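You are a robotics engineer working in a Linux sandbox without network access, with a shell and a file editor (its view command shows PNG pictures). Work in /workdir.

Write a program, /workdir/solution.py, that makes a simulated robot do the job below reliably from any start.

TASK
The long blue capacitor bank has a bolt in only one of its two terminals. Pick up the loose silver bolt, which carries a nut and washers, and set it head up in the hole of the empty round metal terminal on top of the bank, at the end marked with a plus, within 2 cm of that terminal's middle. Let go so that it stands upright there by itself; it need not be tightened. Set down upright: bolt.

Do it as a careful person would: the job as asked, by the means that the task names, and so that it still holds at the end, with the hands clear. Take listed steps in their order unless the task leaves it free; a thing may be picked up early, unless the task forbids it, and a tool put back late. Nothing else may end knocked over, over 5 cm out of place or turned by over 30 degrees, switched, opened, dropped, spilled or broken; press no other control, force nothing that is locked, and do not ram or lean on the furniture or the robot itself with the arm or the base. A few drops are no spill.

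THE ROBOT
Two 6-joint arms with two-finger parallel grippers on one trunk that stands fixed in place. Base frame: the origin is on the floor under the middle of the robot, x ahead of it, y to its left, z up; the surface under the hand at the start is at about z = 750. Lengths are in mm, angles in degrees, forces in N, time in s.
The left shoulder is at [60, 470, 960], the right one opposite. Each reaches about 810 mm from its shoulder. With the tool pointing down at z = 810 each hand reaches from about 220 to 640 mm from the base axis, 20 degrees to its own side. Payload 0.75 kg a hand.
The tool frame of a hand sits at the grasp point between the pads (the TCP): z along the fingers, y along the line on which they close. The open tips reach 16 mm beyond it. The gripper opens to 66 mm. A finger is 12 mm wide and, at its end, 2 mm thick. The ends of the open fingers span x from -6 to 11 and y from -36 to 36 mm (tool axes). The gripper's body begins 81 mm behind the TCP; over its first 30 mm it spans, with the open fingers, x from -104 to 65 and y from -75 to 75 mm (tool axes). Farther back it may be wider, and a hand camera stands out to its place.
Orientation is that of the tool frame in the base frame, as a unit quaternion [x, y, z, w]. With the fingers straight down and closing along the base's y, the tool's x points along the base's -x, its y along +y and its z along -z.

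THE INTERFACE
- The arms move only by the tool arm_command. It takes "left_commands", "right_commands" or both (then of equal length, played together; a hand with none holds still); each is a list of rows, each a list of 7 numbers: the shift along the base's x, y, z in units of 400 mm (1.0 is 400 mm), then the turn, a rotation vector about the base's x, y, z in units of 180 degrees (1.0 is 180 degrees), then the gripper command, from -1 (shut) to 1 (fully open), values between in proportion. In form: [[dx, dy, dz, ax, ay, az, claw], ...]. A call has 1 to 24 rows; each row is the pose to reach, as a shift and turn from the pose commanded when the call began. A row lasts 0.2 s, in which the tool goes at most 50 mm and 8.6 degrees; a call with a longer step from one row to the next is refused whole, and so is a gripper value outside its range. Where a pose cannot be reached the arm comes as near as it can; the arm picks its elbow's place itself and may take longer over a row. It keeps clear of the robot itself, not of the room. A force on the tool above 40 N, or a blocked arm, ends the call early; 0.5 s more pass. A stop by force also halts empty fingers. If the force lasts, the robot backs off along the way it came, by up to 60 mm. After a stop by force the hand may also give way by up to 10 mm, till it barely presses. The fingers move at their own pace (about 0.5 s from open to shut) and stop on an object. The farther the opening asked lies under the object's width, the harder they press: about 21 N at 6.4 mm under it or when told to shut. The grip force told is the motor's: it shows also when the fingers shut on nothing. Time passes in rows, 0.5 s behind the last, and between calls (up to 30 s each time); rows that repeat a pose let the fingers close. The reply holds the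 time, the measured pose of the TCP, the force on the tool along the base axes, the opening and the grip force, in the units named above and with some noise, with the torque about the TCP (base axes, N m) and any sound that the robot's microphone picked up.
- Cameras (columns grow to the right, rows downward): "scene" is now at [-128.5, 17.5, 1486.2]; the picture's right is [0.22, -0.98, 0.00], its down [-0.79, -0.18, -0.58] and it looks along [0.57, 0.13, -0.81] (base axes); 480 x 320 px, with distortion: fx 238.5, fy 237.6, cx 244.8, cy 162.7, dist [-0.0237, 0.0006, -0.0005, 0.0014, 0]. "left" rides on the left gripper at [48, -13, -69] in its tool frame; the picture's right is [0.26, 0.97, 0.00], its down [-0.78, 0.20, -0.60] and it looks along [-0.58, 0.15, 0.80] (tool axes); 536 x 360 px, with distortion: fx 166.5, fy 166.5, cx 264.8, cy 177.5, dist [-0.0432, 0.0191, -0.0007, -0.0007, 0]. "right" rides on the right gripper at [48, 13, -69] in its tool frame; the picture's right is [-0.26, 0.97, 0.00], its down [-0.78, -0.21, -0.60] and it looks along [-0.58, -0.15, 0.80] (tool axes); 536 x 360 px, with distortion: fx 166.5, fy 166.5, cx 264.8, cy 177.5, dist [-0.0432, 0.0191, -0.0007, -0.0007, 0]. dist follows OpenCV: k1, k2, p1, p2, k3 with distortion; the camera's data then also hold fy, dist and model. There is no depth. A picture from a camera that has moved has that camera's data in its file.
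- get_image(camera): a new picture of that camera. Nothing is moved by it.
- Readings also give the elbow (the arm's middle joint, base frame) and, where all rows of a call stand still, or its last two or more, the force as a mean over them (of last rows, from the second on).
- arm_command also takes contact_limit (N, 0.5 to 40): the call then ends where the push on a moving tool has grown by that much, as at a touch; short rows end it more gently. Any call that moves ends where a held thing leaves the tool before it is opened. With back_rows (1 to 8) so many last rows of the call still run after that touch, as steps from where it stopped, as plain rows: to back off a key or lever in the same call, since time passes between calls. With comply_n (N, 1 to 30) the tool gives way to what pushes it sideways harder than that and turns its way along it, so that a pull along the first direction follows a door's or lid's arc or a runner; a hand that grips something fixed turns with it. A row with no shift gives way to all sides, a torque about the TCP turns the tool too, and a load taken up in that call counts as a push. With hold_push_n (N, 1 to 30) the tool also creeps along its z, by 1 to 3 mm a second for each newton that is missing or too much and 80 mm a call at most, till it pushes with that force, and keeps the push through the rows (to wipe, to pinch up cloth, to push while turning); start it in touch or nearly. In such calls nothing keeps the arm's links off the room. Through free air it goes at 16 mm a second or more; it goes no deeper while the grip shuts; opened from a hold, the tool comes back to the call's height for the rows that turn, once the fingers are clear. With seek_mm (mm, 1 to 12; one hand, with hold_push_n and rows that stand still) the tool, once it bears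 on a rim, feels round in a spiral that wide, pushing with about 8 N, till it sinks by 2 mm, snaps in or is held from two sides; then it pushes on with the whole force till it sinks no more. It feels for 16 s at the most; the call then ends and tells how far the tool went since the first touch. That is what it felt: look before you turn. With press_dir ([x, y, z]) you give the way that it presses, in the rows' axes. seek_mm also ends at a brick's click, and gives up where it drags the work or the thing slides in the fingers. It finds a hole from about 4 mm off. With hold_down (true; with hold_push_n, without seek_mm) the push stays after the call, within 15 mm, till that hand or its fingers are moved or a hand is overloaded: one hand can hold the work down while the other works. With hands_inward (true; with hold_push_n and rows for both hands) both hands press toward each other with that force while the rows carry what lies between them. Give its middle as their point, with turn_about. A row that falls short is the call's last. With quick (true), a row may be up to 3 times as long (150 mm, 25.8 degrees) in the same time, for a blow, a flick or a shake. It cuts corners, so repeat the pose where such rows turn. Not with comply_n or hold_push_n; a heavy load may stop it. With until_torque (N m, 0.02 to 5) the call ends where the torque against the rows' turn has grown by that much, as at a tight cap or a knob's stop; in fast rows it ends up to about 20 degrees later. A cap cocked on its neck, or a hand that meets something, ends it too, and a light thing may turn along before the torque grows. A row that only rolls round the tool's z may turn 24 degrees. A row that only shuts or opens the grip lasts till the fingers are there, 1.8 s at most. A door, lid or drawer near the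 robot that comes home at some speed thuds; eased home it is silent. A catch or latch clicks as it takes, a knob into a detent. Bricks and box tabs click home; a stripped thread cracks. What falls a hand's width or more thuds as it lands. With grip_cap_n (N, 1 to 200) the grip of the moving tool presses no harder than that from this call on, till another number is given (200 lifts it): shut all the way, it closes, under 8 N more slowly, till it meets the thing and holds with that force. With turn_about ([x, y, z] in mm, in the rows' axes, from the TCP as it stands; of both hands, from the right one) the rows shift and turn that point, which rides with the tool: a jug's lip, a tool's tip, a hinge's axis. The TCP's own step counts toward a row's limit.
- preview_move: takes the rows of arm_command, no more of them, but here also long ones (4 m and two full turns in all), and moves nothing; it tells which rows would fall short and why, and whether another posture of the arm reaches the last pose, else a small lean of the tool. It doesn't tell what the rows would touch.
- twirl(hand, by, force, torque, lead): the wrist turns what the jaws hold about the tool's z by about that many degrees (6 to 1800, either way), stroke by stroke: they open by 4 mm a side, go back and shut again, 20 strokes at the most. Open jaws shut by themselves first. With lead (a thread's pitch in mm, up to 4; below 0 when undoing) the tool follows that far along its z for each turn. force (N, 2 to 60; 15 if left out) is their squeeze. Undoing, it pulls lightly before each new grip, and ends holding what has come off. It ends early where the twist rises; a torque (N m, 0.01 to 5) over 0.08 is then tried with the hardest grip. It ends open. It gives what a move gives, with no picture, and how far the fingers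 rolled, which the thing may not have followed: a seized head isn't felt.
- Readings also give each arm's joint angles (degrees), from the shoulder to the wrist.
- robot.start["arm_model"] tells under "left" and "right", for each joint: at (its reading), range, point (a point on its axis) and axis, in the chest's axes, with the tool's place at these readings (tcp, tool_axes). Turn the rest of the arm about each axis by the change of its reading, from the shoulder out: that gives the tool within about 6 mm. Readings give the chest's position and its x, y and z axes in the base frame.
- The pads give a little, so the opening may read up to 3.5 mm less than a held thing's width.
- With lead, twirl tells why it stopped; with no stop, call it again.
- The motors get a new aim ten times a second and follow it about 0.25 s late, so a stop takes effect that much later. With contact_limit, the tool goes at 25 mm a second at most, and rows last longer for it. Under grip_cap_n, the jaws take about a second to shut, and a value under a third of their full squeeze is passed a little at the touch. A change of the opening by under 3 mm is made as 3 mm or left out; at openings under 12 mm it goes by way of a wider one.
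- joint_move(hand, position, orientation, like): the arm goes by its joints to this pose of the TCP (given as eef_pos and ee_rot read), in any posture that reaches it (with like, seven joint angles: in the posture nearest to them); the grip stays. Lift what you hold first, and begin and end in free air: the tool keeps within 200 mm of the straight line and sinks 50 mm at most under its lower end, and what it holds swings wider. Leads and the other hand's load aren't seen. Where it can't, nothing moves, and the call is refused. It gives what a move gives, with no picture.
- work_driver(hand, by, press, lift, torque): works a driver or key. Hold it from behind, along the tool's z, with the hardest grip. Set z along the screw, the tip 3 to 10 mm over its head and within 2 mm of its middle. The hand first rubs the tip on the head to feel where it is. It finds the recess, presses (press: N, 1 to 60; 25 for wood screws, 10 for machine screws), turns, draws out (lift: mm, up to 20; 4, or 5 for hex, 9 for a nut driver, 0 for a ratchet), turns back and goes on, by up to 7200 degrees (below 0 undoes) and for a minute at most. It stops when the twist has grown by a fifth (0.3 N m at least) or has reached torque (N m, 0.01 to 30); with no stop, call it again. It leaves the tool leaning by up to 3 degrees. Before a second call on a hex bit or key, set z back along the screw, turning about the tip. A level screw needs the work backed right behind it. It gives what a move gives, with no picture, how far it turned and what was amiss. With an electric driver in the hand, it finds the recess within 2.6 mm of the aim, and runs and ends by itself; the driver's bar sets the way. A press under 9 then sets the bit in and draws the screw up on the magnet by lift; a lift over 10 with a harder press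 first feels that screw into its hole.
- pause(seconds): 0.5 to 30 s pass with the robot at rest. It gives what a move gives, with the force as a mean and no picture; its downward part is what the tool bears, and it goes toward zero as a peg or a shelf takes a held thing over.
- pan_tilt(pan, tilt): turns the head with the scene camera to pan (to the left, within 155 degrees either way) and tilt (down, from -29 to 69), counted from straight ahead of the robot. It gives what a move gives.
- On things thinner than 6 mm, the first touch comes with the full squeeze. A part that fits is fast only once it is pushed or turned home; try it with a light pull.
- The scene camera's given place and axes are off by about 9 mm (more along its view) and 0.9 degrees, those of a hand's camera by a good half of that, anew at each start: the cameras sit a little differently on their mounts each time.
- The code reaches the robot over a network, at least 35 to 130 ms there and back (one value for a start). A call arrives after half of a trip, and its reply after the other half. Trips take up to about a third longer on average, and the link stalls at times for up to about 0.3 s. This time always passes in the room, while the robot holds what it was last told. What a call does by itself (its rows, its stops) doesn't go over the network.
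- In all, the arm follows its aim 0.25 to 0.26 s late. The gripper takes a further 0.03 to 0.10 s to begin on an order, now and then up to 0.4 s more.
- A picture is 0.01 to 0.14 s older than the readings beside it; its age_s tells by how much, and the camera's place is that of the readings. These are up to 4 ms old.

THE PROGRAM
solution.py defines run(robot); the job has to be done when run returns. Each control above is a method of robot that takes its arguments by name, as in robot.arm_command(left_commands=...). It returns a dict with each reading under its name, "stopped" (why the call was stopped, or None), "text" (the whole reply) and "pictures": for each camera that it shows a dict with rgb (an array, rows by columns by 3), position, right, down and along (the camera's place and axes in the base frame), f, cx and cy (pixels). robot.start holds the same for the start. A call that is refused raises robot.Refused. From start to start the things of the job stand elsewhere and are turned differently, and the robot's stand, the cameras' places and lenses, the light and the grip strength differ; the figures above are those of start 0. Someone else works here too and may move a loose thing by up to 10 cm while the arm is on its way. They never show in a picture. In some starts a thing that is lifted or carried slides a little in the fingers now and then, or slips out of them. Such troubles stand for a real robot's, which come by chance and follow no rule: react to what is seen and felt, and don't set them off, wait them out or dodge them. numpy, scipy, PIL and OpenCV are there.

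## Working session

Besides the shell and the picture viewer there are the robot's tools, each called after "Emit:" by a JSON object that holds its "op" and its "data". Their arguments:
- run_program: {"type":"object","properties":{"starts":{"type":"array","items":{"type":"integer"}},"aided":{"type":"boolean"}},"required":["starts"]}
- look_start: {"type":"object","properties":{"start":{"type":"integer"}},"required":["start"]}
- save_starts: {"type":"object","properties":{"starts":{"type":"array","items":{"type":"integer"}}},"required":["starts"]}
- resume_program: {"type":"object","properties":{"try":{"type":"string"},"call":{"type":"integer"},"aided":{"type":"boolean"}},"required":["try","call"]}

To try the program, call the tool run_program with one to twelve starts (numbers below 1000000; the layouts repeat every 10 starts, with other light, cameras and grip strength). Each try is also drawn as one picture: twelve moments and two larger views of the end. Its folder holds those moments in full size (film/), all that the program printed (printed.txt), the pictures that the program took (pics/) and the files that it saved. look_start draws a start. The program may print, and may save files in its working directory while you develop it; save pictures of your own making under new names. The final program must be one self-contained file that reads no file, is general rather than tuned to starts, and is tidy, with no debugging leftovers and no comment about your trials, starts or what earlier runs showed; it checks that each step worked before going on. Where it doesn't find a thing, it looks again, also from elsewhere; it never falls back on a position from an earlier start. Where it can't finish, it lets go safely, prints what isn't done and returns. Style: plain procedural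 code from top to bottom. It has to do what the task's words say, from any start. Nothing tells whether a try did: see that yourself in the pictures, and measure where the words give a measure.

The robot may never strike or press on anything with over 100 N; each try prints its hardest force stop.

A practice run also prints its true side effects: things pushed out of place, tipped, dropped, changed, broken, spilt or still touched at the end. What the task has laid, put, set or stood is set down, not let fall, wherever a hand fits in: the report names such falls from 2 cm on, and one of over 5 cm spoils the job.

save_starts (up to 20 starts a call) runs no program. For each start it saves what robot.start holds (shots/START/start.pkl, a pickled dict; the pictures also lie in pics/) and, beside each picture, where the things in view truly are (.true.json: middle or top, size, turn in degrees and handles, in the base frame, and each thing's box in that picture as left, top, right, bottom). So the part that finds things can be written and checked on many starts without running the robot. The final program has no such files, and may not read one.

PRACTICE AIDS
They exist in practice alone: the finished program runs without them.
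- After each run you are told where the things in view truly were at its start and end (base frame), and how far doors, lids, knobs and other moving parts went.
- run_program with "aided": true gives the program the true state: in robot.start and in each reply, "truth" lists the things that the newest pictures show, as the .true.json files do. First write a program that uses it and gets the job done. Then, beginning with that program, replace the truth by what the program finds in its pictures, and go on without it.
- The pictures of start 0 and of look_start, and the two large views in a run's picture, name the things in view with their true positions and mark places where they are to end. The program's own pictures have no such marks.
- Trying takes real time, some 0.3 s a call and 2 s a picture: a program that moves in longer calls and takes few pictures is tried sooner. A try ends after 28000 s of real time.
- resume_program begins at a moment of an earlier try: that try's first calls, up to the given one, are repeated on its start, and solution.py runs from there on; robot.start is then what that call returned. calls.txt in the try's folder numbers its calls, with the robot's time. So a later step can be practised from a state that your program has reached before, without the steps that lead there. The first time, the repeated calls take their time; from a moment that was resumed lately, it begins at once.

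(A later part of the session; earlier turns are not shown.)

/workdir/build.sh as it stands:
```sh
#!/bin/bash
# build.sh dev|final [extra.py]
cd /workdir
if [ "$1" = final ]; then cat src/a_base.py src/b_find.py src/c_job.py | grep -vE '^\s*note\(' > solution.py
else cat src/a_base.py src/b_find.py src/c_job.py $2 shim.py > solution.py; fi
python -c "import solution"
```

```bash
cd /workdir && cat src/b_find.py
```

```text
# ---------------------------------------------------------------- the bank

def bank_ends(values):
    x, y, yaw = values
    half = TERMINAL_SPAN / 2 * np.array([np.cos(np.radians(yaw)), np.sin(np.radians(yaw)), 0])
    return np.array([x, y, TABLE_Z]) + np.outer([-1, 1], half)


def bank_in(picture):
    """The places on the table under the bank's terminals, and how well it covers a blue patch."""
    red, green, blue = np.moveaxis(cv2.GaussianBlur(picture["rgb"].astype(np.float32), (0, 0), 0.8), 2, 0)
    mask = (((blue - red) / (blue + red + 15) > 0.3) & (blue > green)).astype(np.uint8)
    _, labels, stats, _ = cv2.connectedComponentsWithStats(cv2.morphologyEx(mask, cv2.MORPH_CLOSE, np.ones((5, 5))))
    ring = arc(BANK_WIDTH / 2, 0.0, 12, 0)[:, :3]
    cell = np.vstack([ring, ring + BANK_HEIGHT * UP])

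    def misfit(values, patch):
        corners = project(picture, (bank_ends(values)[:, None] + cell).reshape(-1, 3))
        hull = cv2.convexHull((16 * corners).astype(np.int32))
        shape = cv2.fillConvexPoly(np.zeros(patch.shape, np.uint8), hull, 255, cv2.LINE_AA, 4) / 255
        common = shape[patch].sum()
        return 1 - common / (shape.sum() + patch.sum() - common)

    ends, cover = None, 0.0
    for label in 1 + np.argsort(-stats[1:, cv2.CC_STAT_AREA])[:3]:
        patch = labels == label
        rays = pixel_rays(picture, np.argwhere(patch)[:, ::-1])
        middle = on_level(picture, picture["position"] + rays, TABLE_Z + BANK_HEIGHT / 2).mean(0)
        guess = min((np.r_[middle[:2], yaw] for yaw in range(0, 180, 15)), key=lambda values: misfit(values, patch))
        simplex = guess + np.vstack([np.zeros(3), np.diag([15, 15, 6])])
        fit = minimize(misfit, guess, (patch,), "Nelder-Mead", options={"initial_simplex": simplex, "xatol": 0.5})
        if 1 - fit.fun > cover:
            ends, cover = bank_ends(fit.x), 1 - fit.fun
    return ends, cover


def find_bank(arm):
    """The places on the table under the bank's terminals, the left one first, or None."""
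    robot = arm["robot"]
    withdraw(arm, 400.0)
    for gaze in (None, (0, 55), (30, 50), (-30, 50), (0, 35)):
        if gaze:
            robot.pan_tilt(pan=gaze[0], tilt=gaze[1])
        ends, cover = bank_in(robot.get_image(camera="scene")["pictures"]["scene"])
        note("BANK", ends, cover)
        if cover > 0.55:
            return ends[np.argsort(-ends[:, 1])]
    return None


def bank_heading(ends):
    """The direction across the bank, away from the robot."""
    along = ends[0] - ends[1]
    return np.degrees(np.arctan(-along[0] / along[1]))


# ---------------------------------------------------------------- round parts

WASHER = np.vstack([arc(WASHER_RADIUS, 0.0, 16, 0, 60, 140), arc(WASHER_RADIUS, 0.0, 16, 0, -140, -60),
                    arc(WASHER_RADIUS, -0.8, 18, 0, -60, 60), arc(SPRING_RADIUS, 0.7, 10, -1, -70, 70)])
FLANGE = np.vstack([arc(FLANGE_RADIUS, FLANGE_HEIGHT - CROWN_HEIGHT, 12, 0, 20, 110),
                    arc(FLANGE_RADIUS, FLANGE_HEIGHT - CROWN_HEIGHT, 12, 0, -110, -20)])
TERMINAL = np.vstack([arc(TERMINAL_RADIUS, 0.0, 48, 1), arc(HOLE_RADIUS, 0.0, 12, -1, 90, 270)])


def hexagon(yaw):
    """The rim of the head's top, with a corner towards the yaw."""
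    side = line([HEX_RADIUS, -2.2, 0], [HEX_RADIUS, 2.2, 0], [0, 0, 0], 4, 1)
    turns = Rotation.from_euler("z", yaw + np.arange(30, 360, 60)[:, None], degrees=True)
    return np.vstack([moved(side, matrix, 0.0) for matrix in turns.as_matrix()])


def facing(view, place, outline):
    """The outline, turned about the vertical so that its x points to the camera."""
    towards = view["position"] - place
    return moved(outline, Rotation.from_euler("z", np.arctan2(towards[1], towards[0])).as_matrix(), 0.0)


def disc_near(view, outline, place, radius, heights=(0.0,)):
    """The middle of a level round part, and which points of its outline are borne out."""
    span = np.arange(-radius, radius + 0.1, 1.0)
    places = (place + lattice(span, span, heights)).reshape(-1, 3)
    outline = facing(view, place, outline)
    guess = places[match_scores(view, view["channel"], outline[::2], places, 1.0).argmax()]
    return fit_outline([view], lambda values, shot: (shot, moved(outline, np.eye(3), values)), guess, [8, 8, 8])


def head_near(view, place, radius):
    """The middle of the top of the bolt's head, and the share of its rim that is borne out."""
    span, yaws = np.arange(-radius, radius + 0.1, 0.6), np.arange(0, 60, 10)
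    places = (place + lattice(span, span, [0.0])).reshape(-1, 3)
    flange = facing(view, place, FLANGE)
    scores = np.array([match_scores(view, view["channel"], np.vstack([hexagon(yaw), flange[::2]]), places, 0.8)
                       for yaw in yaws])
    turn, spot = np.unravel_index(scores.argmax(), scores.shape)

    def shape(values, shot):
        return shot, moved(np.vstack([hexagon(values[3]), flange]), np.eye(3), values[:3])

    values, borne = fit_outline([view], shape, np.r_[places[spot], yaws[turn]], [8, 8, 1.5, 20])
    return values[:3], borne[:24].mean() * (scores.max() > 0.5)


def terminal_near(view, place, radius):
    """The marks of the empty terminal: its middle at height 0, or none."""
    middle, borne = disc_near(dict(view, channel=view["rgb"][..., 0]), TERMINAL, place, radius, (-8, 0, 8))
    note("terminal", middle, borne[:48].mean(), borne[48:].mean())
    return [(0.0, middle)] if borne[:48].mean() > 0.55 else []


def bolt_near(view, foot, radius):
    """The marks of the standing bolt: its washer and head with their heights, as far as seen."""
    washer, borne = disc_near(view, WASHER, foot + WASHER_HEIGHT * UP, radius, (-8, 0, 8))
    head, support = head_near(view, washer + (CROWN_HEIGHT - WASHER_HEIGHT) * UP, 6)
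    note("bolt", washer - WASHER_HEIGHT * UP, borne.mean(), head - washer, support)
    if borne.mean() < 0.45:
        return []
    return [(WASHER_HEIGHT, washer)] + [(CROWN_HEIGHT, head)] * int(support > 0.65)


def bolts_in(view, middle):
    """Places near the middle where a bolt seems to stand, the likeliest first."""
    span = np.arange(-150, 150.1, 2.0)
    places = middle + WASHER_HEIGHT * UP + lattice(span, span, [0.0])[:, :, 0]
    scores = match_scores(view, view["channel"], arc(WASHER_RADIUS, 0.0, 24, 0), places, 0.8)
    peaks = scores == maximum_filter(scores, 7)
    found = []
    for place in places[peaks][np.argsort(-scores[peaks])[:10]]:
        washer, borne = disc_near(view, WASHER, place, 2)
        note("  candidate", washer, borne.mean(), borne[50:].mean())
        if borne.mean() > 0.55:
            found.append((borne.mean(), on_level(view, washer, place[2]) - WASHER_HEIGHT * UP))
    return [foot for _, foot in sorted(found, key=lambda entry: -entry[0])]


# ---------------------------------------------------------------- measuring from several sides

def sighting(arm, marks):
    """Keeps points seen at known heights over a place, in the tool's axes, with the tool's read pose."""
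    position, turn = tool_pose(arm)
    return {"position": position, "turn": arm["skew"].inv() * turn,
            "marks": [(height, turn.inv().apply(point - position)) for height, point in marks]}


def ray_misses(miss, ray, sideways, lengthways):
    """A miss at the end of a camera's ray, in units of what is to be expected across and along it."""
    reach = np.linalg.norm(ray)
    along = miss @ ray / reach
    return np.r_[(miss - along * ray / reach) / sideways, along / lengthways] / reach


def triangulate(arm, sightings, guess):
    """The place that the sightings agree on, or None. Corrects the tool's read attitude by them."""
    prior = arm["skew"].as_rotvec(degrees=True)

    def misses(values):
        skew = Rotation.from_rotvec(values[3:6], degrees=True)
        parts = [(values[3:6] - prior) / 3]
        for seen, drift in zip(sightings, values[6:].reshape(-1, 3)):
            parts.append(drift / (0.1 + 0.012 * np.linalg.norm(seen["position"] - sightings[-1]["position"])))
            for height, point in seen["marks"]:
                miss = (skew * seen["turn"]).inv().apply(values[:3] + height * UP + drift - seen["position"]) - point
                parts.append(ray_misses(miss, point - arm["camera_at"], 0.002, 0.025))
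        return np.concatenate(parts)

    fit = least_squares(misses, np.r_[guess, prior, np.zeros(3 * len(sightings))], loss="soft_l1")
    note("triangulate", fit.x[:3], fit.x[3:6], np.abs(fit.fun).max())
    if np.abs(fit.fun).max() > 6:
        return None
    arm["skew"] = Rotation.from_rotvec(fit.x[3:6], degrees=True)
    return fit.x[:3]


# ---------------------------------------------------------------- the bolt in the hand

def make_grip(flange, axis):
    """A grip tells where the bolt's flange, upward axis and foot are in the tool's axes."""
    return {"flange": flange, "axis": axis, "foot": flange - FLANGE_HEIGHT * axis}


def upright(grip, heading):
    """The tool's attitude that holds the bolt upright."""
    return Rotation.align_vectors([UP], [attitude(heading, 0).apply(grip["axis"])])[0] * attitude(heading, 0)


def holding(arm):
    return arm["opening"] == 0 and arm["reading"][arm["hand"] + "_opening"] > 6


def fit_grip(arm, view, grip):
    """The grip that the view shows near the given one, and the share of the washer's rim that bears it out."""
    level = Rotation.align_vectors([UP], [grip["axis"]])[0]
    view = placed(view, level.apply(arm["camera_at"] - grip["flange"]), level * arm["camera_turn"])
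    washer, borne = disc_near(view, WASHER, (WASHER_HEIGHT - FLANGE_HEIGHT) * UP, 10)
    head, support = head_near(view, (CROWN_HEIGHT - FLANGE_HEIGHT) * UP, 4)
    marks = [(WASHER_HEIGHT, washer, 0.0015)] + [(CROWN_HEIGHT, head, 0.004)] * int(support > 0.6)

    # The fingers taper behind the pads, so the opening tells how deep the flange sits.
    openings = [12.4, 13.8, 14.4, 15.0, 15.5, 17.0]
    depth = np.interp(view["opening"], openings, [-3.8, 0.6, 3.1, 5.0, 5.8, 10.0])
    doubt = np.interp(view["opening"], openings, [1.5, 0.6, 0.6, 0.6, 0.6, 4.0])

    def misses(values):
        flange = grip["flange"] + level.inv().apply(values[:3])
        parts = [(flange - [grip["flange"][0], 0, depth]) / [1.5, 0.3, doubt]]
        for height, point, spread in marks:
            miss = values[:3] + tilted(values[3:]).apply((height - FLANGE_HEIGHT) * UP) - point
            parts.append(ray_misses(miss, point - view["position"], spread, 0.03))
        return np.concatenate(parts)

    values = least_squares(misses, np.zeros(5), loss="soft_l1").x
    axis = (level.inv() * tilted(values[3:])).apply(UP)
    note("held", grip["flange"] + level.inv().apply(values[:3]), "up", tool_pose(arm)[1].apply(axis)[:2], borne.mean(), support, "open", view["opening"])
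    return make_grip(grip["flange"] + level.inv().apply(values[:3]), axis), borne.mean()


def check_grip(arm, view, grip):
    """The grip as it is now, also after the bolt has slid or swung in the fingers, or None."""
    if not holding(arm):
        return None
    for swing in (0, 15, -15, 30, 45):
        axis = Rotation.from_euler("y", swing, degrees=True).apply(grip["axis"])
        found, support = fit_grip(arm, view, make_grip(grip["flange"], axis))
        if np.linalg.norm(found["axis"] - axis) > 0.08:
            found, support = fit_grip(arm, view, found)
        if support > 0.5:
            return found
    return None
```

```bash
cd /workdir && cat src/c_job.py; cat shim.py; cat nt2.sh; cat v4.py; cat off.py
```

```text
# ---------------------------------------------------------------- the steps of the job

def rise(arm, height):
    position, turn = tool_pose(arm)
    if position[2] < height - 10:
        move(arm, np.r_[position[:2], height], turn, np.zeros(3))


def withdraw(arm, side):
    """Takes the hand up and out to its own side."""
    rise(arm, CLEAR_Z)
    position, turn = tool_pose(arm)
    if (position[1] - side) * side < 0:
        move(arm, np.array([360.0, side, CLEAR_Z]), attitude(0, GRIP_LEAN * holding(arm)), np.zeros(3))


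def find_terminal(arm, ends):
    """The middle of the top of the terminal that holds no bolt, or None."""
    for offset in ([-10, 0, 130], [-25, 25, 150], [0, -25, 120]):
        for end in ends + TERMINAL_HEIGHT * UP:
            move(arm, end + offset, attitude(0, GRIP_LEAN))
            view = look(arm)
            marks = terminal_near(view, end, 55)
            if marks:
                return on_level(view, marks[0][1], end[2])
    return None


def reach_bolt(arm, foot, turn):
    """Brings the open fingers round the bolt's flange. Gives the place of its foot, or None."""
    set_opening(arm, 36.0)
    sightings, level = [], foot[2]
    for side, gap, radius in ((0, 115, 22), (30, 70, 12), (-30, 65, 10), (0, 75, 8), (0, 55, 6), (0, 35, 6)):
        if not move(arm, foot + [0, side, FLANGE_HEIGHT + gap], turn):
            return None
        marks = bolt_near(look(arm), foot, radius)
        if marks:
            sightings.append(sighting(arm, marks))
            foot = triangulate(arm, sightings, foot)
        if foot is None or abs(foot[2] - level) > 25 or not (marks or side):
            return None
    arm["opening"] = 30.0
    for gap in (17, 0):
        if not move(arm, foot + (FLANGE_HEIGHT + gap) * UP, turn):
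            return None
    note("LANDED", tool_point(arm, GRIP_POINT) - foot - FLANGE_HEIGHT * UP)
    return foot


def pick_bolt(arm, foot, heading):
    """Takes the standing bolt. Gives the grip and where it stood, or None."""
    turn = attitude(heading, GRIP_LEAN)
    foot = reach_bolt(arm, foot, turn)
    if foot is None:
        return None
    arm["opening"] = 0.0
    command(arm, np.zeros(3), rest=7, grip_cap_n=GRIP_FORCE)
    position, now = tool_pose(arm)
    expected = make_grip(now.inv().apply(foot + FLANGE_HEIGHT * UP - position), now.inv().apply(UP))
    grip = check_grip(arm, look(arm), expected)
    note("GRIP", arm["reading"]["left_opening"], arm["reading"]["left_gripper_force"], expected["flange"])
    if grip is None:
        set_opening(arm, 36.0)
        return None
    move(arm, foot + 40 * UP, turn, grip["foot"], pace=10.0)
    return grip, foot


def fetch_bolt(arm, ends):
    """Searches the table in front of the bank for the bolt and picks it up."""
    heading, middle = bank_heading(ends), ends.mean(0)
    frame = Rotation.from_euler("z", heading, degrees=True)
    for back, side in ((90, 0), (90, 130), (90, -130), (140, 60), (140, -60), (60, 260), (60, -260)):
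        spot = middle + frame.apply([-back, side, 0])
        rise(arm, TABLE_Z + 250)
        move(arm, spot + 250 * UP, attitude(heading, 0))
        for foot in bolts_in(look(arm), spot)[:2]:
            if frame.inv().apply(foot - middle)[0] < 0:
                taken = pick_bolt(arm, foot, heading)
                if taken:
                    return taken
                rise(arm, TABLE_Z + 250)
    return None


def reach_terminal(arm, grip, terminal):
    """Carries the bolt to 25 mm above the terminal. Gives the last known grip, and the terminal's middle or None."""
    sightings = []
    for side, gap, radius in ((0, 80, 30), (32, 35, 12), (-32, 35, 10), (0, 65, 8), (0, 45, 6), (0, 25, 6)):
        if not move(arm, terminal + [0, side, gap], upright(grip, 0), grip["foot"]):
            return grip, None
        view = look(arm)
        found = check_grip(arm, view, grip)
        if found is None:
            return grip, None
        grip = found
        marks = terminal_near(view, terminal, radius)
        if marks:
            sightings.append(sighting(arm, marks))
            terminal = triangulate(arm, sightings, terminal)
        if terminal is None or not (marks or side or gap < 40):
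            return grip, None
    return grip, terminal


def set_bolt(arm, grip, terminal):
    """Lines the bolt up just above the hole and lets it slide in. Gives the last known grip.

    A bolt that meets the thread while its head is pinched is thrown aside; a free one centres itself."""
    for allowed in (1.0, 1.0, 1.3, 1.3, 1.6, 1.6, 2.0):
        if not move(arm, terminal + 7 * UP, upright(grip, 0), grip["foot"], rest=6):
            break
        found = check_grip(arm, look(arm), grip)
        if found is None:
            break
        grip = found
        miss = tool_point(arm, grip["foot"]) - terminal
        slant = np.hypot(*tool_pose(arm)[1].apply(grip["axis"])[:2])
        note("HOVER", miss, slant)
        if np.hypot(*miss[:2]) < allowed and 3.5 < miss[2] < 10 and slant < 0.05:
            set_opening(arm, 36.0)
            break
        for gap in (45, 25):
            move(arm, terminal + gap * UP, upright(grip, 0), grip["foot"])
    return grip


def put_back(arm, grip, foot, heading):
    """Stands the held bolt where it was taken from."""
    rise(arm, TABLE_Z + 290)
    for gap in (240, 60, 20, 0):
        move(arm, foot + gap * UP, upright(grip, heading), grip["foot"])
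    set_opening(arm, 36.0)


def bolt_on_terminal(arm, terminal):
    """Where the bolt's foot stands on or beside the terminal, seen from the lifted hand, or None."""
    for side, gap in ((0, 35), (20, 60), (-20, 60)):
        move(arm, terminal + [0, side, FLANGE_HEIGHT + gap], attitude(0, GRIP_LEAN))
        view = look(arm)
        marks = bolt_near(view, terminal, 14)
        if marks:
            return on_level(view, marks[0][1], terminal[2] + WASHER_HEIGHT) - WASHER_HEIGHT * UP
    return None


def do_job(arm):
    """Gives None when the bolt stands in the terminal, or else what went wrong."""
    ends = find_bank(arm)
    if ends is None:
        return "the capacitor bank was not found"
    if not calibrate_camera(arm):
        return "the hand camera could not be set up"
    terminal = find_terminal(arm, ends)
    if terminal is None:
        return "no empty terminal was found"
    heading, standing = bank_heading(ends), None
    for _ in range(5):
        taken = pick_bolt(arm, standing, heading) if standing is not None else None
        taken = taken or fetch_bolt(arm, ends)
        if not taken:
            return "no standing bolt could be picked up"
        grip, stood = taken
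        rise(arm, terminal[2] + 130)
        grip, measured = reach_terminal(arm, grip, terminal)
        if measured is not None:
            terminal = measured
            grip = set_bolt(arm, grip, terminal)
        if holding(arm):
            put_back(arm, grip, stood, heading)
            standing = stood
        else:
            standing = bolt_on_terminal(arm, terminal)
            note("RESULT", None if standing is None else standing - terminal)
            if standing is not None and np.hypot(*(standing - terminal)[:2]) < 3:
                return None
    return "the bolt would not go into the hole"


def run(robot):
    withdraw(take_arm(robot, "right"), -400.0)
    arm = take_arm(robot, "left")
    trouble = do_job(arm)
    withdraw(arm, 330.0)
    print(f"Not done: {trouble}." if trouble else "The bolt stands in the plus terminal.")


# ---- development recorder
import pickle as _pk, traceback as _tb, time as _time
_LOG, _LINES, _LAST = [], [], {}
def _fmt(x):
    if isinstance(x, dict): return "{" + " ".join(f"{k}={_fmt(v)}" for k, v in x.items()) + "}"
    if isinstance(x, (list, tuple, np.ndarray)): return "[" + " ".join(_fmt(v) for v in x) + "]"
    if isinstance(x, (float, np.floating)): return f"{x:.3f}" if abs(x) < 1 else f"{x:.1f}"
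    return str(x)
def note(*things):
    _LINES.append(f"#{_LAST.get('n',0)} v{len(_LOG)-1} " + " ".join(_fmt(t) for t in things))
_look = look
def look(arm):
    v = _look(arm)
    _LOG.append(({k: x for k, x in v.items() if k != "channel"}, tool_pose(arm)[0], tool_pose(arm)[1].as_quat(), _LAST.get("truth"), _LAST.get("n")))
    return v
class _Rec:
    def __init__(s, robot): s._r = robot; s.start = robot.start; s.Refused = robot.Refused
    def __getattr__(s, name):
        f = getattr(s._r, name)
        def call(**kw):
            r = f(**kw); _LAST["n"] = _LAST.get("n", 0) + 1
            if r.get("stopped"): note("STOPPED", r["stopped"])
            for l in r.get("text", "").split("\n"):
                if l and not l.startswith(("left", "right", "clock", "chest", "head", "taken")): note("TEXT", l[:200])
            if "truth" in r and name == "get_image":
                T = {t["name"]: t for t in r["truth"] if t["name"].startswith("plus")}
                _LAST["truth"] = T
                b = T.get("plus terminal bolt"); w = T.get("plus terminal washer") or T.get("plus terminal nut")
                k = [t for t in r["truth"] if t["name"] == "supercapacitor bank"]
                note("   truth", b and (b["centre"], b["yaw"], b["foot_top_z"][0]), w and w["axis"][:2], k and k[0]["centre"])
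            return r
        return call
_run = run
def run(robot):
    try: _run(_Rec(robot))
    except Exception: _LINES.append(_tb.format_exc()); print("CRASH", _tb.format_exc()[-300:])
    finally:
        open("notes.txt", "w").write("\n".join(_LINES) + "\n"); _pk.dump(_LOG, open("log.pkl", "wb"))
def checkpoint(arm, **things):
    n = _LAST.get("n", 0)
    note("CHECKPOINT", n)
    _pk.dump(({k: v for k, v in arm.items() if k != "robot"}, things), open(f"state{n}.pkl", "wb"))
def restore(robot, blob):
    import base64
    arm, things = _pk.loads(base64.b64decode(blob))
    arm["robot"] = robot
    return arm, things
def true_bolt():
    T = _LAST["truth"]; w = T.get("plus terminal washer") or T.get("plus terminal nut") or T.get("plus spring washer"); b = T.get("plus terminal bolt")
    return b and b["centre"], w and w["axis"][:2]
#!/bin/bash
# nt2.sh pattern [run]
r=${2:-$(ls runs | tail -1)}
grep -E "$1|STOP|Error" runs/$r/notes.txt | cut -d' ' -f2- | tr -s ' ' | sed 's/\.0\b//g; s/-\?0\.000/0/g; s/\(0\.[0-9][0-9]\)[0-9]/\1/g' | cut -c1-${3:-200}
import pickle,numpy as np,cv2,util,sys
ims=[]
for a in sys.argv[1].split(','):
    r,idx=a.split(':')
    L=pickle.load(open(f'runs/{r}/log.pkl','rb'))
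    for i in map(int,idx.split('+')):
        v=L[i][0]
        im=util.gam(util.crop(v['rgb'],(275,135),int(sys.argv[3]) if len(sys.argv)>3 else 55,float(sys.argv[4]) if len(sys.argv)>4 else 4),0.6)
        cv2.putText(im,f'{r}:{i}',(3,14),0,0.5,(255,255,0),1)
        ims.append(im)
util.sheet(ims,int(sys.argv[2]),'/tmp/see.png')
import solution as S, pickle, numpy as np
def views(run):
    out=[]
    for v,pos,q,truth,n in pickle.load(open(f'runs/{run}/log.pkl','rb')):
        out.append(dict(v, channel=160*(v["rgb"][...,:2].mean(2)/160)**0.7, pos=pos, quat=q, truth=truth))
    return out
def flush(pat=''):
    for l in S._LINES:
        if pat in l: print(l.split(' ',2)[2][:150])
    S._LINES.clear()
```

```bash
cd /workdir && ./build.sh dev && echo ok
```

```text
ok
```

Emit:
{"op": "run_program", "data": {"starts": [0,1,2], "aided": true}}

```text
start 0: the program ran to its end; ended at 60 s after 50 calls; force stops 0; side effects: none; picture: runs/044_start0/film.png
truly, at the start (base frame, mm): plus terminal bolt middle [248.0, 105.0, 776.0], turned -128.0 degrees; supercapacitor bank middle [335.0, 49.0, 821.0], turned -82.0 degrees; load resistor middle [380.0, -430.0, 757.0], turned -78.0 degrees; test lamp middle [500.0, -450.0, 771.0], turned -98.0 degrees; glass fuse middle [470.0, -535.0, 753.0], turned -65.0 degrees; spanner middle [270.0, -500.0, 754.0], turned -82.0 degrees; ceramic fuse middle [510.0, -547.0, 753.0], turned -105.0 degrees; fan rotor middle [246.0, 428.0, 858.0], turned to -0.0 degrees (shut 0.0, open 360.0); marker pen middle [370.0, -640.0, 759.0], turned 7.0 degrees; nine-volt battery middle [620.0, -415.0, 774.0], turned -80.0 degrees; hand fan middle [246.0, 428.0, 831.0], turned 51.0 degrees; round battery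 middle [600.0, -540.0, 757.0], turned -82.0 degrees; black alligator clip lever middle [352.0, -260.0, 756.0], turned to -0.0 degrees (shut 0.0, open 38.0); nine-volt battery middle [632.0, -465.0, 774.0], turned -105.0 degrees; black alligator clip middle [359.0, -257.0, 756.0], turned 138.0 degrees; minus terminal bolt middle [359.0, -117.0, 919.0], turned -82.0 degrees
truly, at the end (base frame, mm): plus terminal bolt middle [313.0, 206.0, 919.0], turned -138.0 degrees; supercapacitor bank middle [335.0, 49.0, 821.0], turned -82.0 degrees; plus terminal nut middle [313.0, 206.0, 908.0], turned to 90.0 degrees (shut 0.0, open 7862.0); plus spring washer middle [313.0, 206.0, 904.0], slid to 0.3 (shut 0.0, open 28.0); plus terminal washer middle [313.0, 206.0, 901.0], slid to -0.2 (shut 0.0, open 27.0); fan rotor middle [246.0, 428.0, 858.0], turned to -0.0 degrees (shut 0.0, open 360.0); hand fan middle [246.0, 428.0, 831.0], turned 51.0 degrees; red tape marker middle [355.0, 369.0, 776.0], turned -91.0 degrees; adapter plus wire middle [369.0, 392.0, 779.0]; power adapter middle [486.0, 322.0, 791.0], turned -115.0 degrees; fan button middle [260.0, 417.0, 792.0], slid to -0.0 (shut 0.0, open 2.0); adapter plus wire middle [352.0, 322.0, 759.0]; power strip middle [427.0, 374.0, 766.0], turned -115.0 degrees; taped splice middle [374.0, 273.0, 755.0], turned -90.0 degrees; load resistor middle [380.0, -430.0, 757.0], turned -78.0 degrees; adapter cord middle [488.0, 238.0, 771.0]
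truly, parts that move: fan rotor turns from 0 (shut) to 360 (open) degrees: -0 at the start, -0 to -0 on the way, -0 at the end; black alligator clip lever turns from 0 (shut) to 38 (open) degrees: -0 at the start, -0 to -0 on the way, -0 at the end; minus terminal washer slides from 0 (shut) to 43 (open) mm: -0 at the start, -0 to -0 on the way, -0 at the end; red alligator clip lever turns from 0 (shut) to 38 (open) degrees: -0 at the start, -0 to -0 on the way, -0 at the end; plus terminal washer slides from 0 (shut) to 27 (open) mm: -0.2 at the start, -0.2 to -0.2 on the way, -0.2 at the end; fan button slides from 0 (shut) to 2 (open) mm: -0 at the start, -0 to -0 on the way, -0 at the end; pliers handle turns from 0 (shut) to 34 (open) degrees: 5 at the start, 5 to 5 on the way, 5 at the end; plus terminal nut turns from 0 (shut) to 7862 (open) degrees: 90 at the start, 90 to 90 on the way, 90 at the end
The bolt stands in the plus terminal.

start 1: the program ran to its end; ended at 68 s after 52 calls; force stops 0; side effects: none; picture: runs/044_start1/film.png
truly, at the start (base frame, mm): plus terminal bolt middle [302.0, -20.0, 776.0], turned -111.0 degrees; supercapacitor bank middle [385.0, 49.0, 821.0], turned -82.0 degrees; minus terminal bolt middle [409.0, -117.0, 919.0], turned -82.0 degrees; minus terminal nut middle [409.0, -117.0, 900.0], turned to 90.0 degrees (shut 0.0, open 12470.0); minus terminal washer middle [409.0, -117.0, 894.0], slid to -0.0 (shut 0.0, open 43.0); fan rotor middle [296.0, 428.0, 858.0], turned to -0.0 degrees (shut 0.0, open 360.0); plus terminal washer middle [302.0, -20.0, 758.0], slid to -0.2 (shut 0.0, open 27.0); hand fan middle [296.0, 428.0, 831.0], turned 51.0 degrees; pliers handle middle [317.0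, -197.0, 756.0], turned to 5.0 degrees (shut 0.0, open 34.0); pliers middle [338.0, -199.0, 756.0], turned 81.0 degrees; red tape marker middle [405.0, 369.0, 776.0], turned -91.0 degrees; adapter plus wire middle [419.0, 392.0, 779.0]; red-flagged bare wire end middle [441.0, 422.0, 779.0], turned -90.0 degrees; power adapter middle [536.0, 322.0, 791.0], turned -115.0 degrees; adapter plus wire middle [402.0, 322.0, 759.0]; power strip middle [477.0, 374.0, 766.0], turned -115.0 degrees
truly, at the end (base frame, mm): plus terminal bolt middle [363.0, 206.0, 919.0], turned -123.0 degrees; supercapacitor bank middle [385.0, 49.0, 821.0], turned -82.0 degrees; plus terminal nut middle [363.0, 206.0, 908.0], turned to 90.0 degrees (shut 0.0, open 7862.0); plus spring washer middle [363.0, 206.0, 904.0], slid to 0.3 (shut 0.0, open 28.0); plus terminal washer middle [363.0, 206.0, 901.0], slid to -0.2 (shut 0.0, open 27.0); fan rotor middle [296.0, 428.0, 858.0], turned to -0.0 degrees (shut 0.0, open 360.0); hand fan middle [296.0, 428.0, 831.0], turned 51.0 degrees; fan button middle [310.0, 417.0, 792.0], slid to -0.0 (shut 0.0, open 2.0); red tape marker middle [405.0, 369.0, 776.0], turned -91.0 degrees; adapter plus wire middle [419.0, 392.0, 779.0]; adapter plus wire middle [402.0, 322.0, 759.0]; minus terminal bolt middle [409.0, -117.0, 919.0], turned -82.0 degrees; power adapter middle [536.0, 322.0, 791.0], turned -115.0 degrees; taped splice middle [424.0, 273.0, 755.0], turned -90.0 degrees; power strip middle [477.0, 374.0, 766.0], turned -115.0 degrees; minus terminal nut middle [409.0, -117.0, 900.0], turned to 90.0 degrees (shut 0.0, open 12470.0)
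truly, parts that move: minus terminal nut turns from 0 (shut) to 12470 (open) degrees: 90 at the start, 90 to 90 on the way, 90 at the end; minus terminal washer slides from 0 (shut) to 43 (open) mm: -0 at the start, -0 to -0 on the way, -0 at the end; fan rotor turns from 0 (shut) to 360 (open) degrees: -0 at the start, -0 to -0 on the way, -0 at the end; plus terminal washer slides from 0 (shut) to 27 (open) mm: -0.2 at the start, -0.2 to -0.2 on the way, -0.2 at the end; pliers handle turns from 0 (shut) to 34 (open) degrees: 5 at the start, 5 to 5 on the way, 5 at the end; red alligator clip lever turns from 0 (shut) to 38 (open) degrees: -0 at the start, -0 to -0 on the way, -0 at the end; fan button slides from 0 (shut) to 2 (open) mm: -0 at the start, -0 to -0 on the way, -0 at the end; plus terminal nut turns from 0 (shut) to 7862 (open) degrees: 90 at the start, 90 to 90 on the way, 90 at the end
The bolt stands in the plus terminal.

start 2: the program ran to its end; ended at 64 s after 52 calls; force stops 0; side effects: none; picture: runs/044_start2/film.png
truly, at the start (base frame, mm): plus terminal bolt middle [302.0, 42.0, 776.0], turned -154.0 degrees; supercapacitor bank middle [385.0, 49.0, 821.0], turned -82.0 degrees; minus terminal bolt middle [409.0, -117.0, 919.0], turned -82.0 degrees; minus terminal nut middle [409.0, -117.0, 900.0], turned to 90.0 degrees (shut 0.0, open 12470.0); minus terminal washer middle [409.0, -117.0, 894.0], slid to -0.0 (shut 0.0, open 43.0); hand fan middle [296.0, 428.0, 831.0], turned 51.0 degrees; fan button middle [310.0, 416.0, 792.0], slid to -0.0 (shut 0.0, open 2.0); plus terminal nut middle [302.0, 42.0, 765.0], turned to 90.0 degrees (shut 0.0, open 7862.0); plus terminal washer middle [302.0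, 42.0, 758.0], slid to -0.2 (shut 0.0, open 27.0); red tape marker middle [405.0, 368.0, 776.0], turned -91.0 degrees; adapter plus wire middle [419.0, 392.0, 779.0]; adapter plus wire middle [402.0, 322.0, 759.0]; fan stand middle [297.0, 427.0, 763.0], turned 51.0 degrees; power strip middle [477.0, 374.0, 766.0], turned -115.0 degrees; power adapter middle [536.0, 322.0, 791.0], turned -115.0 degrees; pliers handle middle [317.0, -197.0, 756.0], turned to 5.0 degrees (shut 0.0, open 34.0)
truly, at the end (base frame, mm): plus terminal bolt middle [363.0, 206.0, 919.0], turned -165.0 degrees; supercapacitor bank middle [385.0, 49.0, 821.0], turned -82.0 degrees; plus terminal nut middle [363.0, 206.0, 908.0], turned to 90.0 degrees (shut 0.0, open 7862.0); plus spring washer middle [363.0, 206.0, 904.0], slid to 0.3 (shut 0.0, open 28.0); plus terminal washer middle [363.0, 206.0, 901.0], slid to -0.2 (shut 0.0, open 27.0); fan rotor middle [296.0, 428.0, 858.0], turned to -0.0 degrees (shut 0.0, open 360.0); hand fan middle [296.0, 428.0, 831.0], turned 51.0 degrees; fan button middle [310.0, 416.0, 792.0], slid to -0.0 (shut 0.0, open 2.0); red tape marker middle [405.0, 368.0, 776.0], turned -91.0 degrees; adapter plus wire middle [419.0, 392.0, 779.0]; minus terminal bolt middle [409.0, -117.0, 919.0], turned -82.0 degrees; adapter plus wire middle [402.0, 322.0, 759.0]; power adapter middle [536.0, 322.0, 791.0], turned -115.0 degrees; minus terminal nut middle [409.0, -117.0, 900.0], turned to 90.0 degrees (shut 0.0, open 12470.0); power strip middle [477.0, 374.0, 766.0], turned -115.0 degrees; minus terminal washer middle [409.0, -117.0, 894.0], slid to -0.0 (shut 0.0, open 43.0)
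truly, parts that move: minus terminal nut turns from 0 (shut) to 12470 (open) degrees: 90 at the start, 90 to 90 on the way, 90 at the end; minus terminal washer slides from 0 (shut) to 43 (open) mm: -0 at the start, -0 to -0 on the way, -0 at the end; fan button slides from 0 (shut) to 2 (open) mm: -0 at the start, -0 to -0 on the way, -0 at the end; plus terminal nut turns from 0 (shut) to 7862 (open) degrees: 90 at the start, 90 to 90 on the way, 90 at the end; plus terminal washer slides from 0 (shut) to 27 (open) mm: -0.2 at the start, -0.2 to -0.2 on the way, -0.2 at the end; pliers handle turns from 0 (shut) to 34 (open) degrees: 5 at the start, 5 to 5 on the way, 5 at the end; black alligator clip lever turns from 0 (shut) to 38 (open) degrees: -0 at the start, -0 to -0 on the way, -0 at the end; fan rotor turns from 0 (shut) to 360 (open) degrees: -0 at the start, -0 to -0 on the way, -0 at the end
The bolt stands in the plus terminal.
```

```bash
cd /workdir && for s in 0 1 2; do echo == $s; ./nt2.sh "BANK|mount|LANDED|GRIP|HOVER|RESULT|TEXT" 044_start$s; done; ./nt2.sh "terminal|bolt|triang|held|truth" 044_start1 130
```

```text
== 0
v-1 BANK [[346.6 -107.5 750] [299.9 205 750]] 0.78
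v1 mount [41.5 -11.5 -63.9] 0.98
v9 LANDED [0.41 -0.27 -0.61]
v10 GRIP 14.4 5.1 [0.49 -0.90 1.7]
v17 HOVER [0.07 0.91 7.4] 0.01
v18 RESULT [-0.14 -0.28 0]
== 1
v-1 BANK [[400.6 -77.6 750] [366.4 236.5 750]] 0.74
v1 mount [44.8 -9.4 -70.8] 1
v9 LANDED [-0.33 -0.19 1.6]
v10 GRIP 14.4 8.5 [1.1 -0.46 4.4]
v17 HOVER [-0.03 0.43 4.8] 0.00
v18 RESULT [-0.03 0.09 0]
== 2
v-1 BANK [[410.2 -93.1 750] [367.2 220 750]] 0.78
v1 mount [48.9 -14 -78.5] 1
v9 LANDED [-0.66 0.15 0.04]
v10 GRIP 14.1 5.6 [-0.03 -1.5 2.1]
v17 HOVER [-0.47 0.24 7.1] 0.00
v18 RESULT [-0.94 1.2 0]
v-1 truth [[302 -20 776] -111 750] None [385 49 821]
v-1 truth [[302 -20 776] -111 750] [0 0] [385 49 821]
v0 truth [[302 -20 776] -111 750] [0 0] [385 49 821]
v1 truth [[302 -20 776] -111 750] None [385 49 821]
v2 terminal [362.5 205.9 890.6] 1 0.91
v2 truth [[302 -20 776] -111 750] [0 0] [385 49 821]
v3 truth [[302 -20 776] -111 750] [0 0] [385 49 821]
v4 bolt [298.4 -17.6 759.6] 0.88 [3.4 1.1 30.8] 1
v4 triangulate [300.3 -16.5 752.5] [0.22 -0.00 0] 1.4
v4 truth [[302 -20 776] -111 750] [0 0] [385 49 821]
v5 bolt [304.4 -16.2 747.6] 0.91 [0.91 0.29 42.5] 1
v5 triangulate [303.7 -15.8 749.5] [0.46 -0.94 -3.2] 2
v5 truth [[302 -20 776] -111 750] [0 0] [385 49 821]
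v6 bolt [304.1 -15.6 749] 0.96 [0.53 0.03 41.7] 1
v6 triangulate [304.4 -15.8 749.2] [0.41 -1.2 -2.9] 2.1
v6 truth [[302 -20 776] -111 750] [0 0] [385 49 821]
v7 bolt [304.5 -15.8 748.6] 0.91 [0.29 0.05 41.8] 1
v7 triangulate [304.5 -15.9 749.1] [0.41 -1.3 -3] 2.1
v7 truth [[302 -20 776] -111 750] [0 0] [385 49 821]
v8 bolt [304.4 -15.7 748.7] 0.90 [0.23 0.02 41.9] 1
v8 triangulate [304.5 -15.7 749] [0.46 -1.3 -2.9] 2.1
v8 truth [[302 -20 776] -111 750] [0 0] [385 49 821]
v9 bolt [305 -15.7 748.7] 0.91 [1.5 0.39 39.3] 0.54
v9 triangulate [304.7 -15.7 748.9] [0.45 -1.3 -2.9] 2.1
v9 truth [[302 -20 776] -111 750] [0 0.01] [385 49 821]
v10 held [1 0 3.1] up [0.01 0.00] 0.66 0 open 14.4
v10 truth [[364 201 989] -121 962] [-0.08 0.01] [385 49 821]
v11 held [0.95 0.00 5.3] up [-0.06 0.03] 0.85 0 open 15.2
v11 held [0.90 0.00 5.3] up [-0.06 0.02] 0.93 0 open 15.2
v11 terminal [363.9 207.3 889.9] 1 1
v11 triangulate [363.9 207.3 889.9] [0.45 -1.3 -2.9] 0
v11 truth [[362 238 951] -121 925] [-0.02 0] [385 49 821]
v12 held [0.89 0 5.3] up [0.00 0.00] 0.86 0 open 15.2
v12 terminal [363.6 207.5 892.1] 1 1
v12 triangulate [364.1 207.8 891.2] [0.76 -1.6 -3.2] 0.29
v12 truth [[361 176 953] -121 927] [-0.02 0] [385 49 821]
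v13 held [0.88 0 5.3] up [0.00 0] 0.80 0 open 15.2
v13 terminal [364 208.9 891.4] 0.93 1
v13 triangulate [363.2 209.9 892.9] [1.7 -1.4 -3] 0.64
v13 truth [[365 204 984] -121 958] [-0.02 0.01] [385 49 821]
v14 held [0.86 0 5.3] up [0 -0.00] 1 0 open 15.2
v14 terminal [364.1 210.2 890.1] 1 1
v14 triangulate [363.5 209.7 892.3] [1.7 -1.5 -3] 0.52
v14 truth [[361 208 965] -121 939] [-0.02 0.01] [385 49 821]
v15 held [0.84 0 5.3] up [0.00 -0.00] 0.83 0 open 15.2
v15 terminal [364.4 209.9 890.8] 0.79 1
v15 triangulate [363.8 209.5 892.4] [1.5 -1.6 -3] 0.57
v15 truth [[362 205 948] -123 921] [-0.02 0.08] [385 49 821]
v16 held [0.85 0 4.4] up [0.00 0.07] 0.71 0 open 14.8
v16 terminal [363.7 209.4 893.2] 0.75 0.25
v16 triangulate [364.4 209.3 892.6] [1.4 -2 -3] 0.58
v16 truth [[363 206 924] -123 898] [-0.02 0] [385 49 821]
v17 held [0.79 0.00 4.3] up [-0.00 -0.00] 0.83 0 open 14.8
v17 truth [[363 206 919] -123 893] [0 0] [385 49 821]
v18 bolt [363.8 209.3 893.8] 1 [0.16 -0.40 41.1] 0
```

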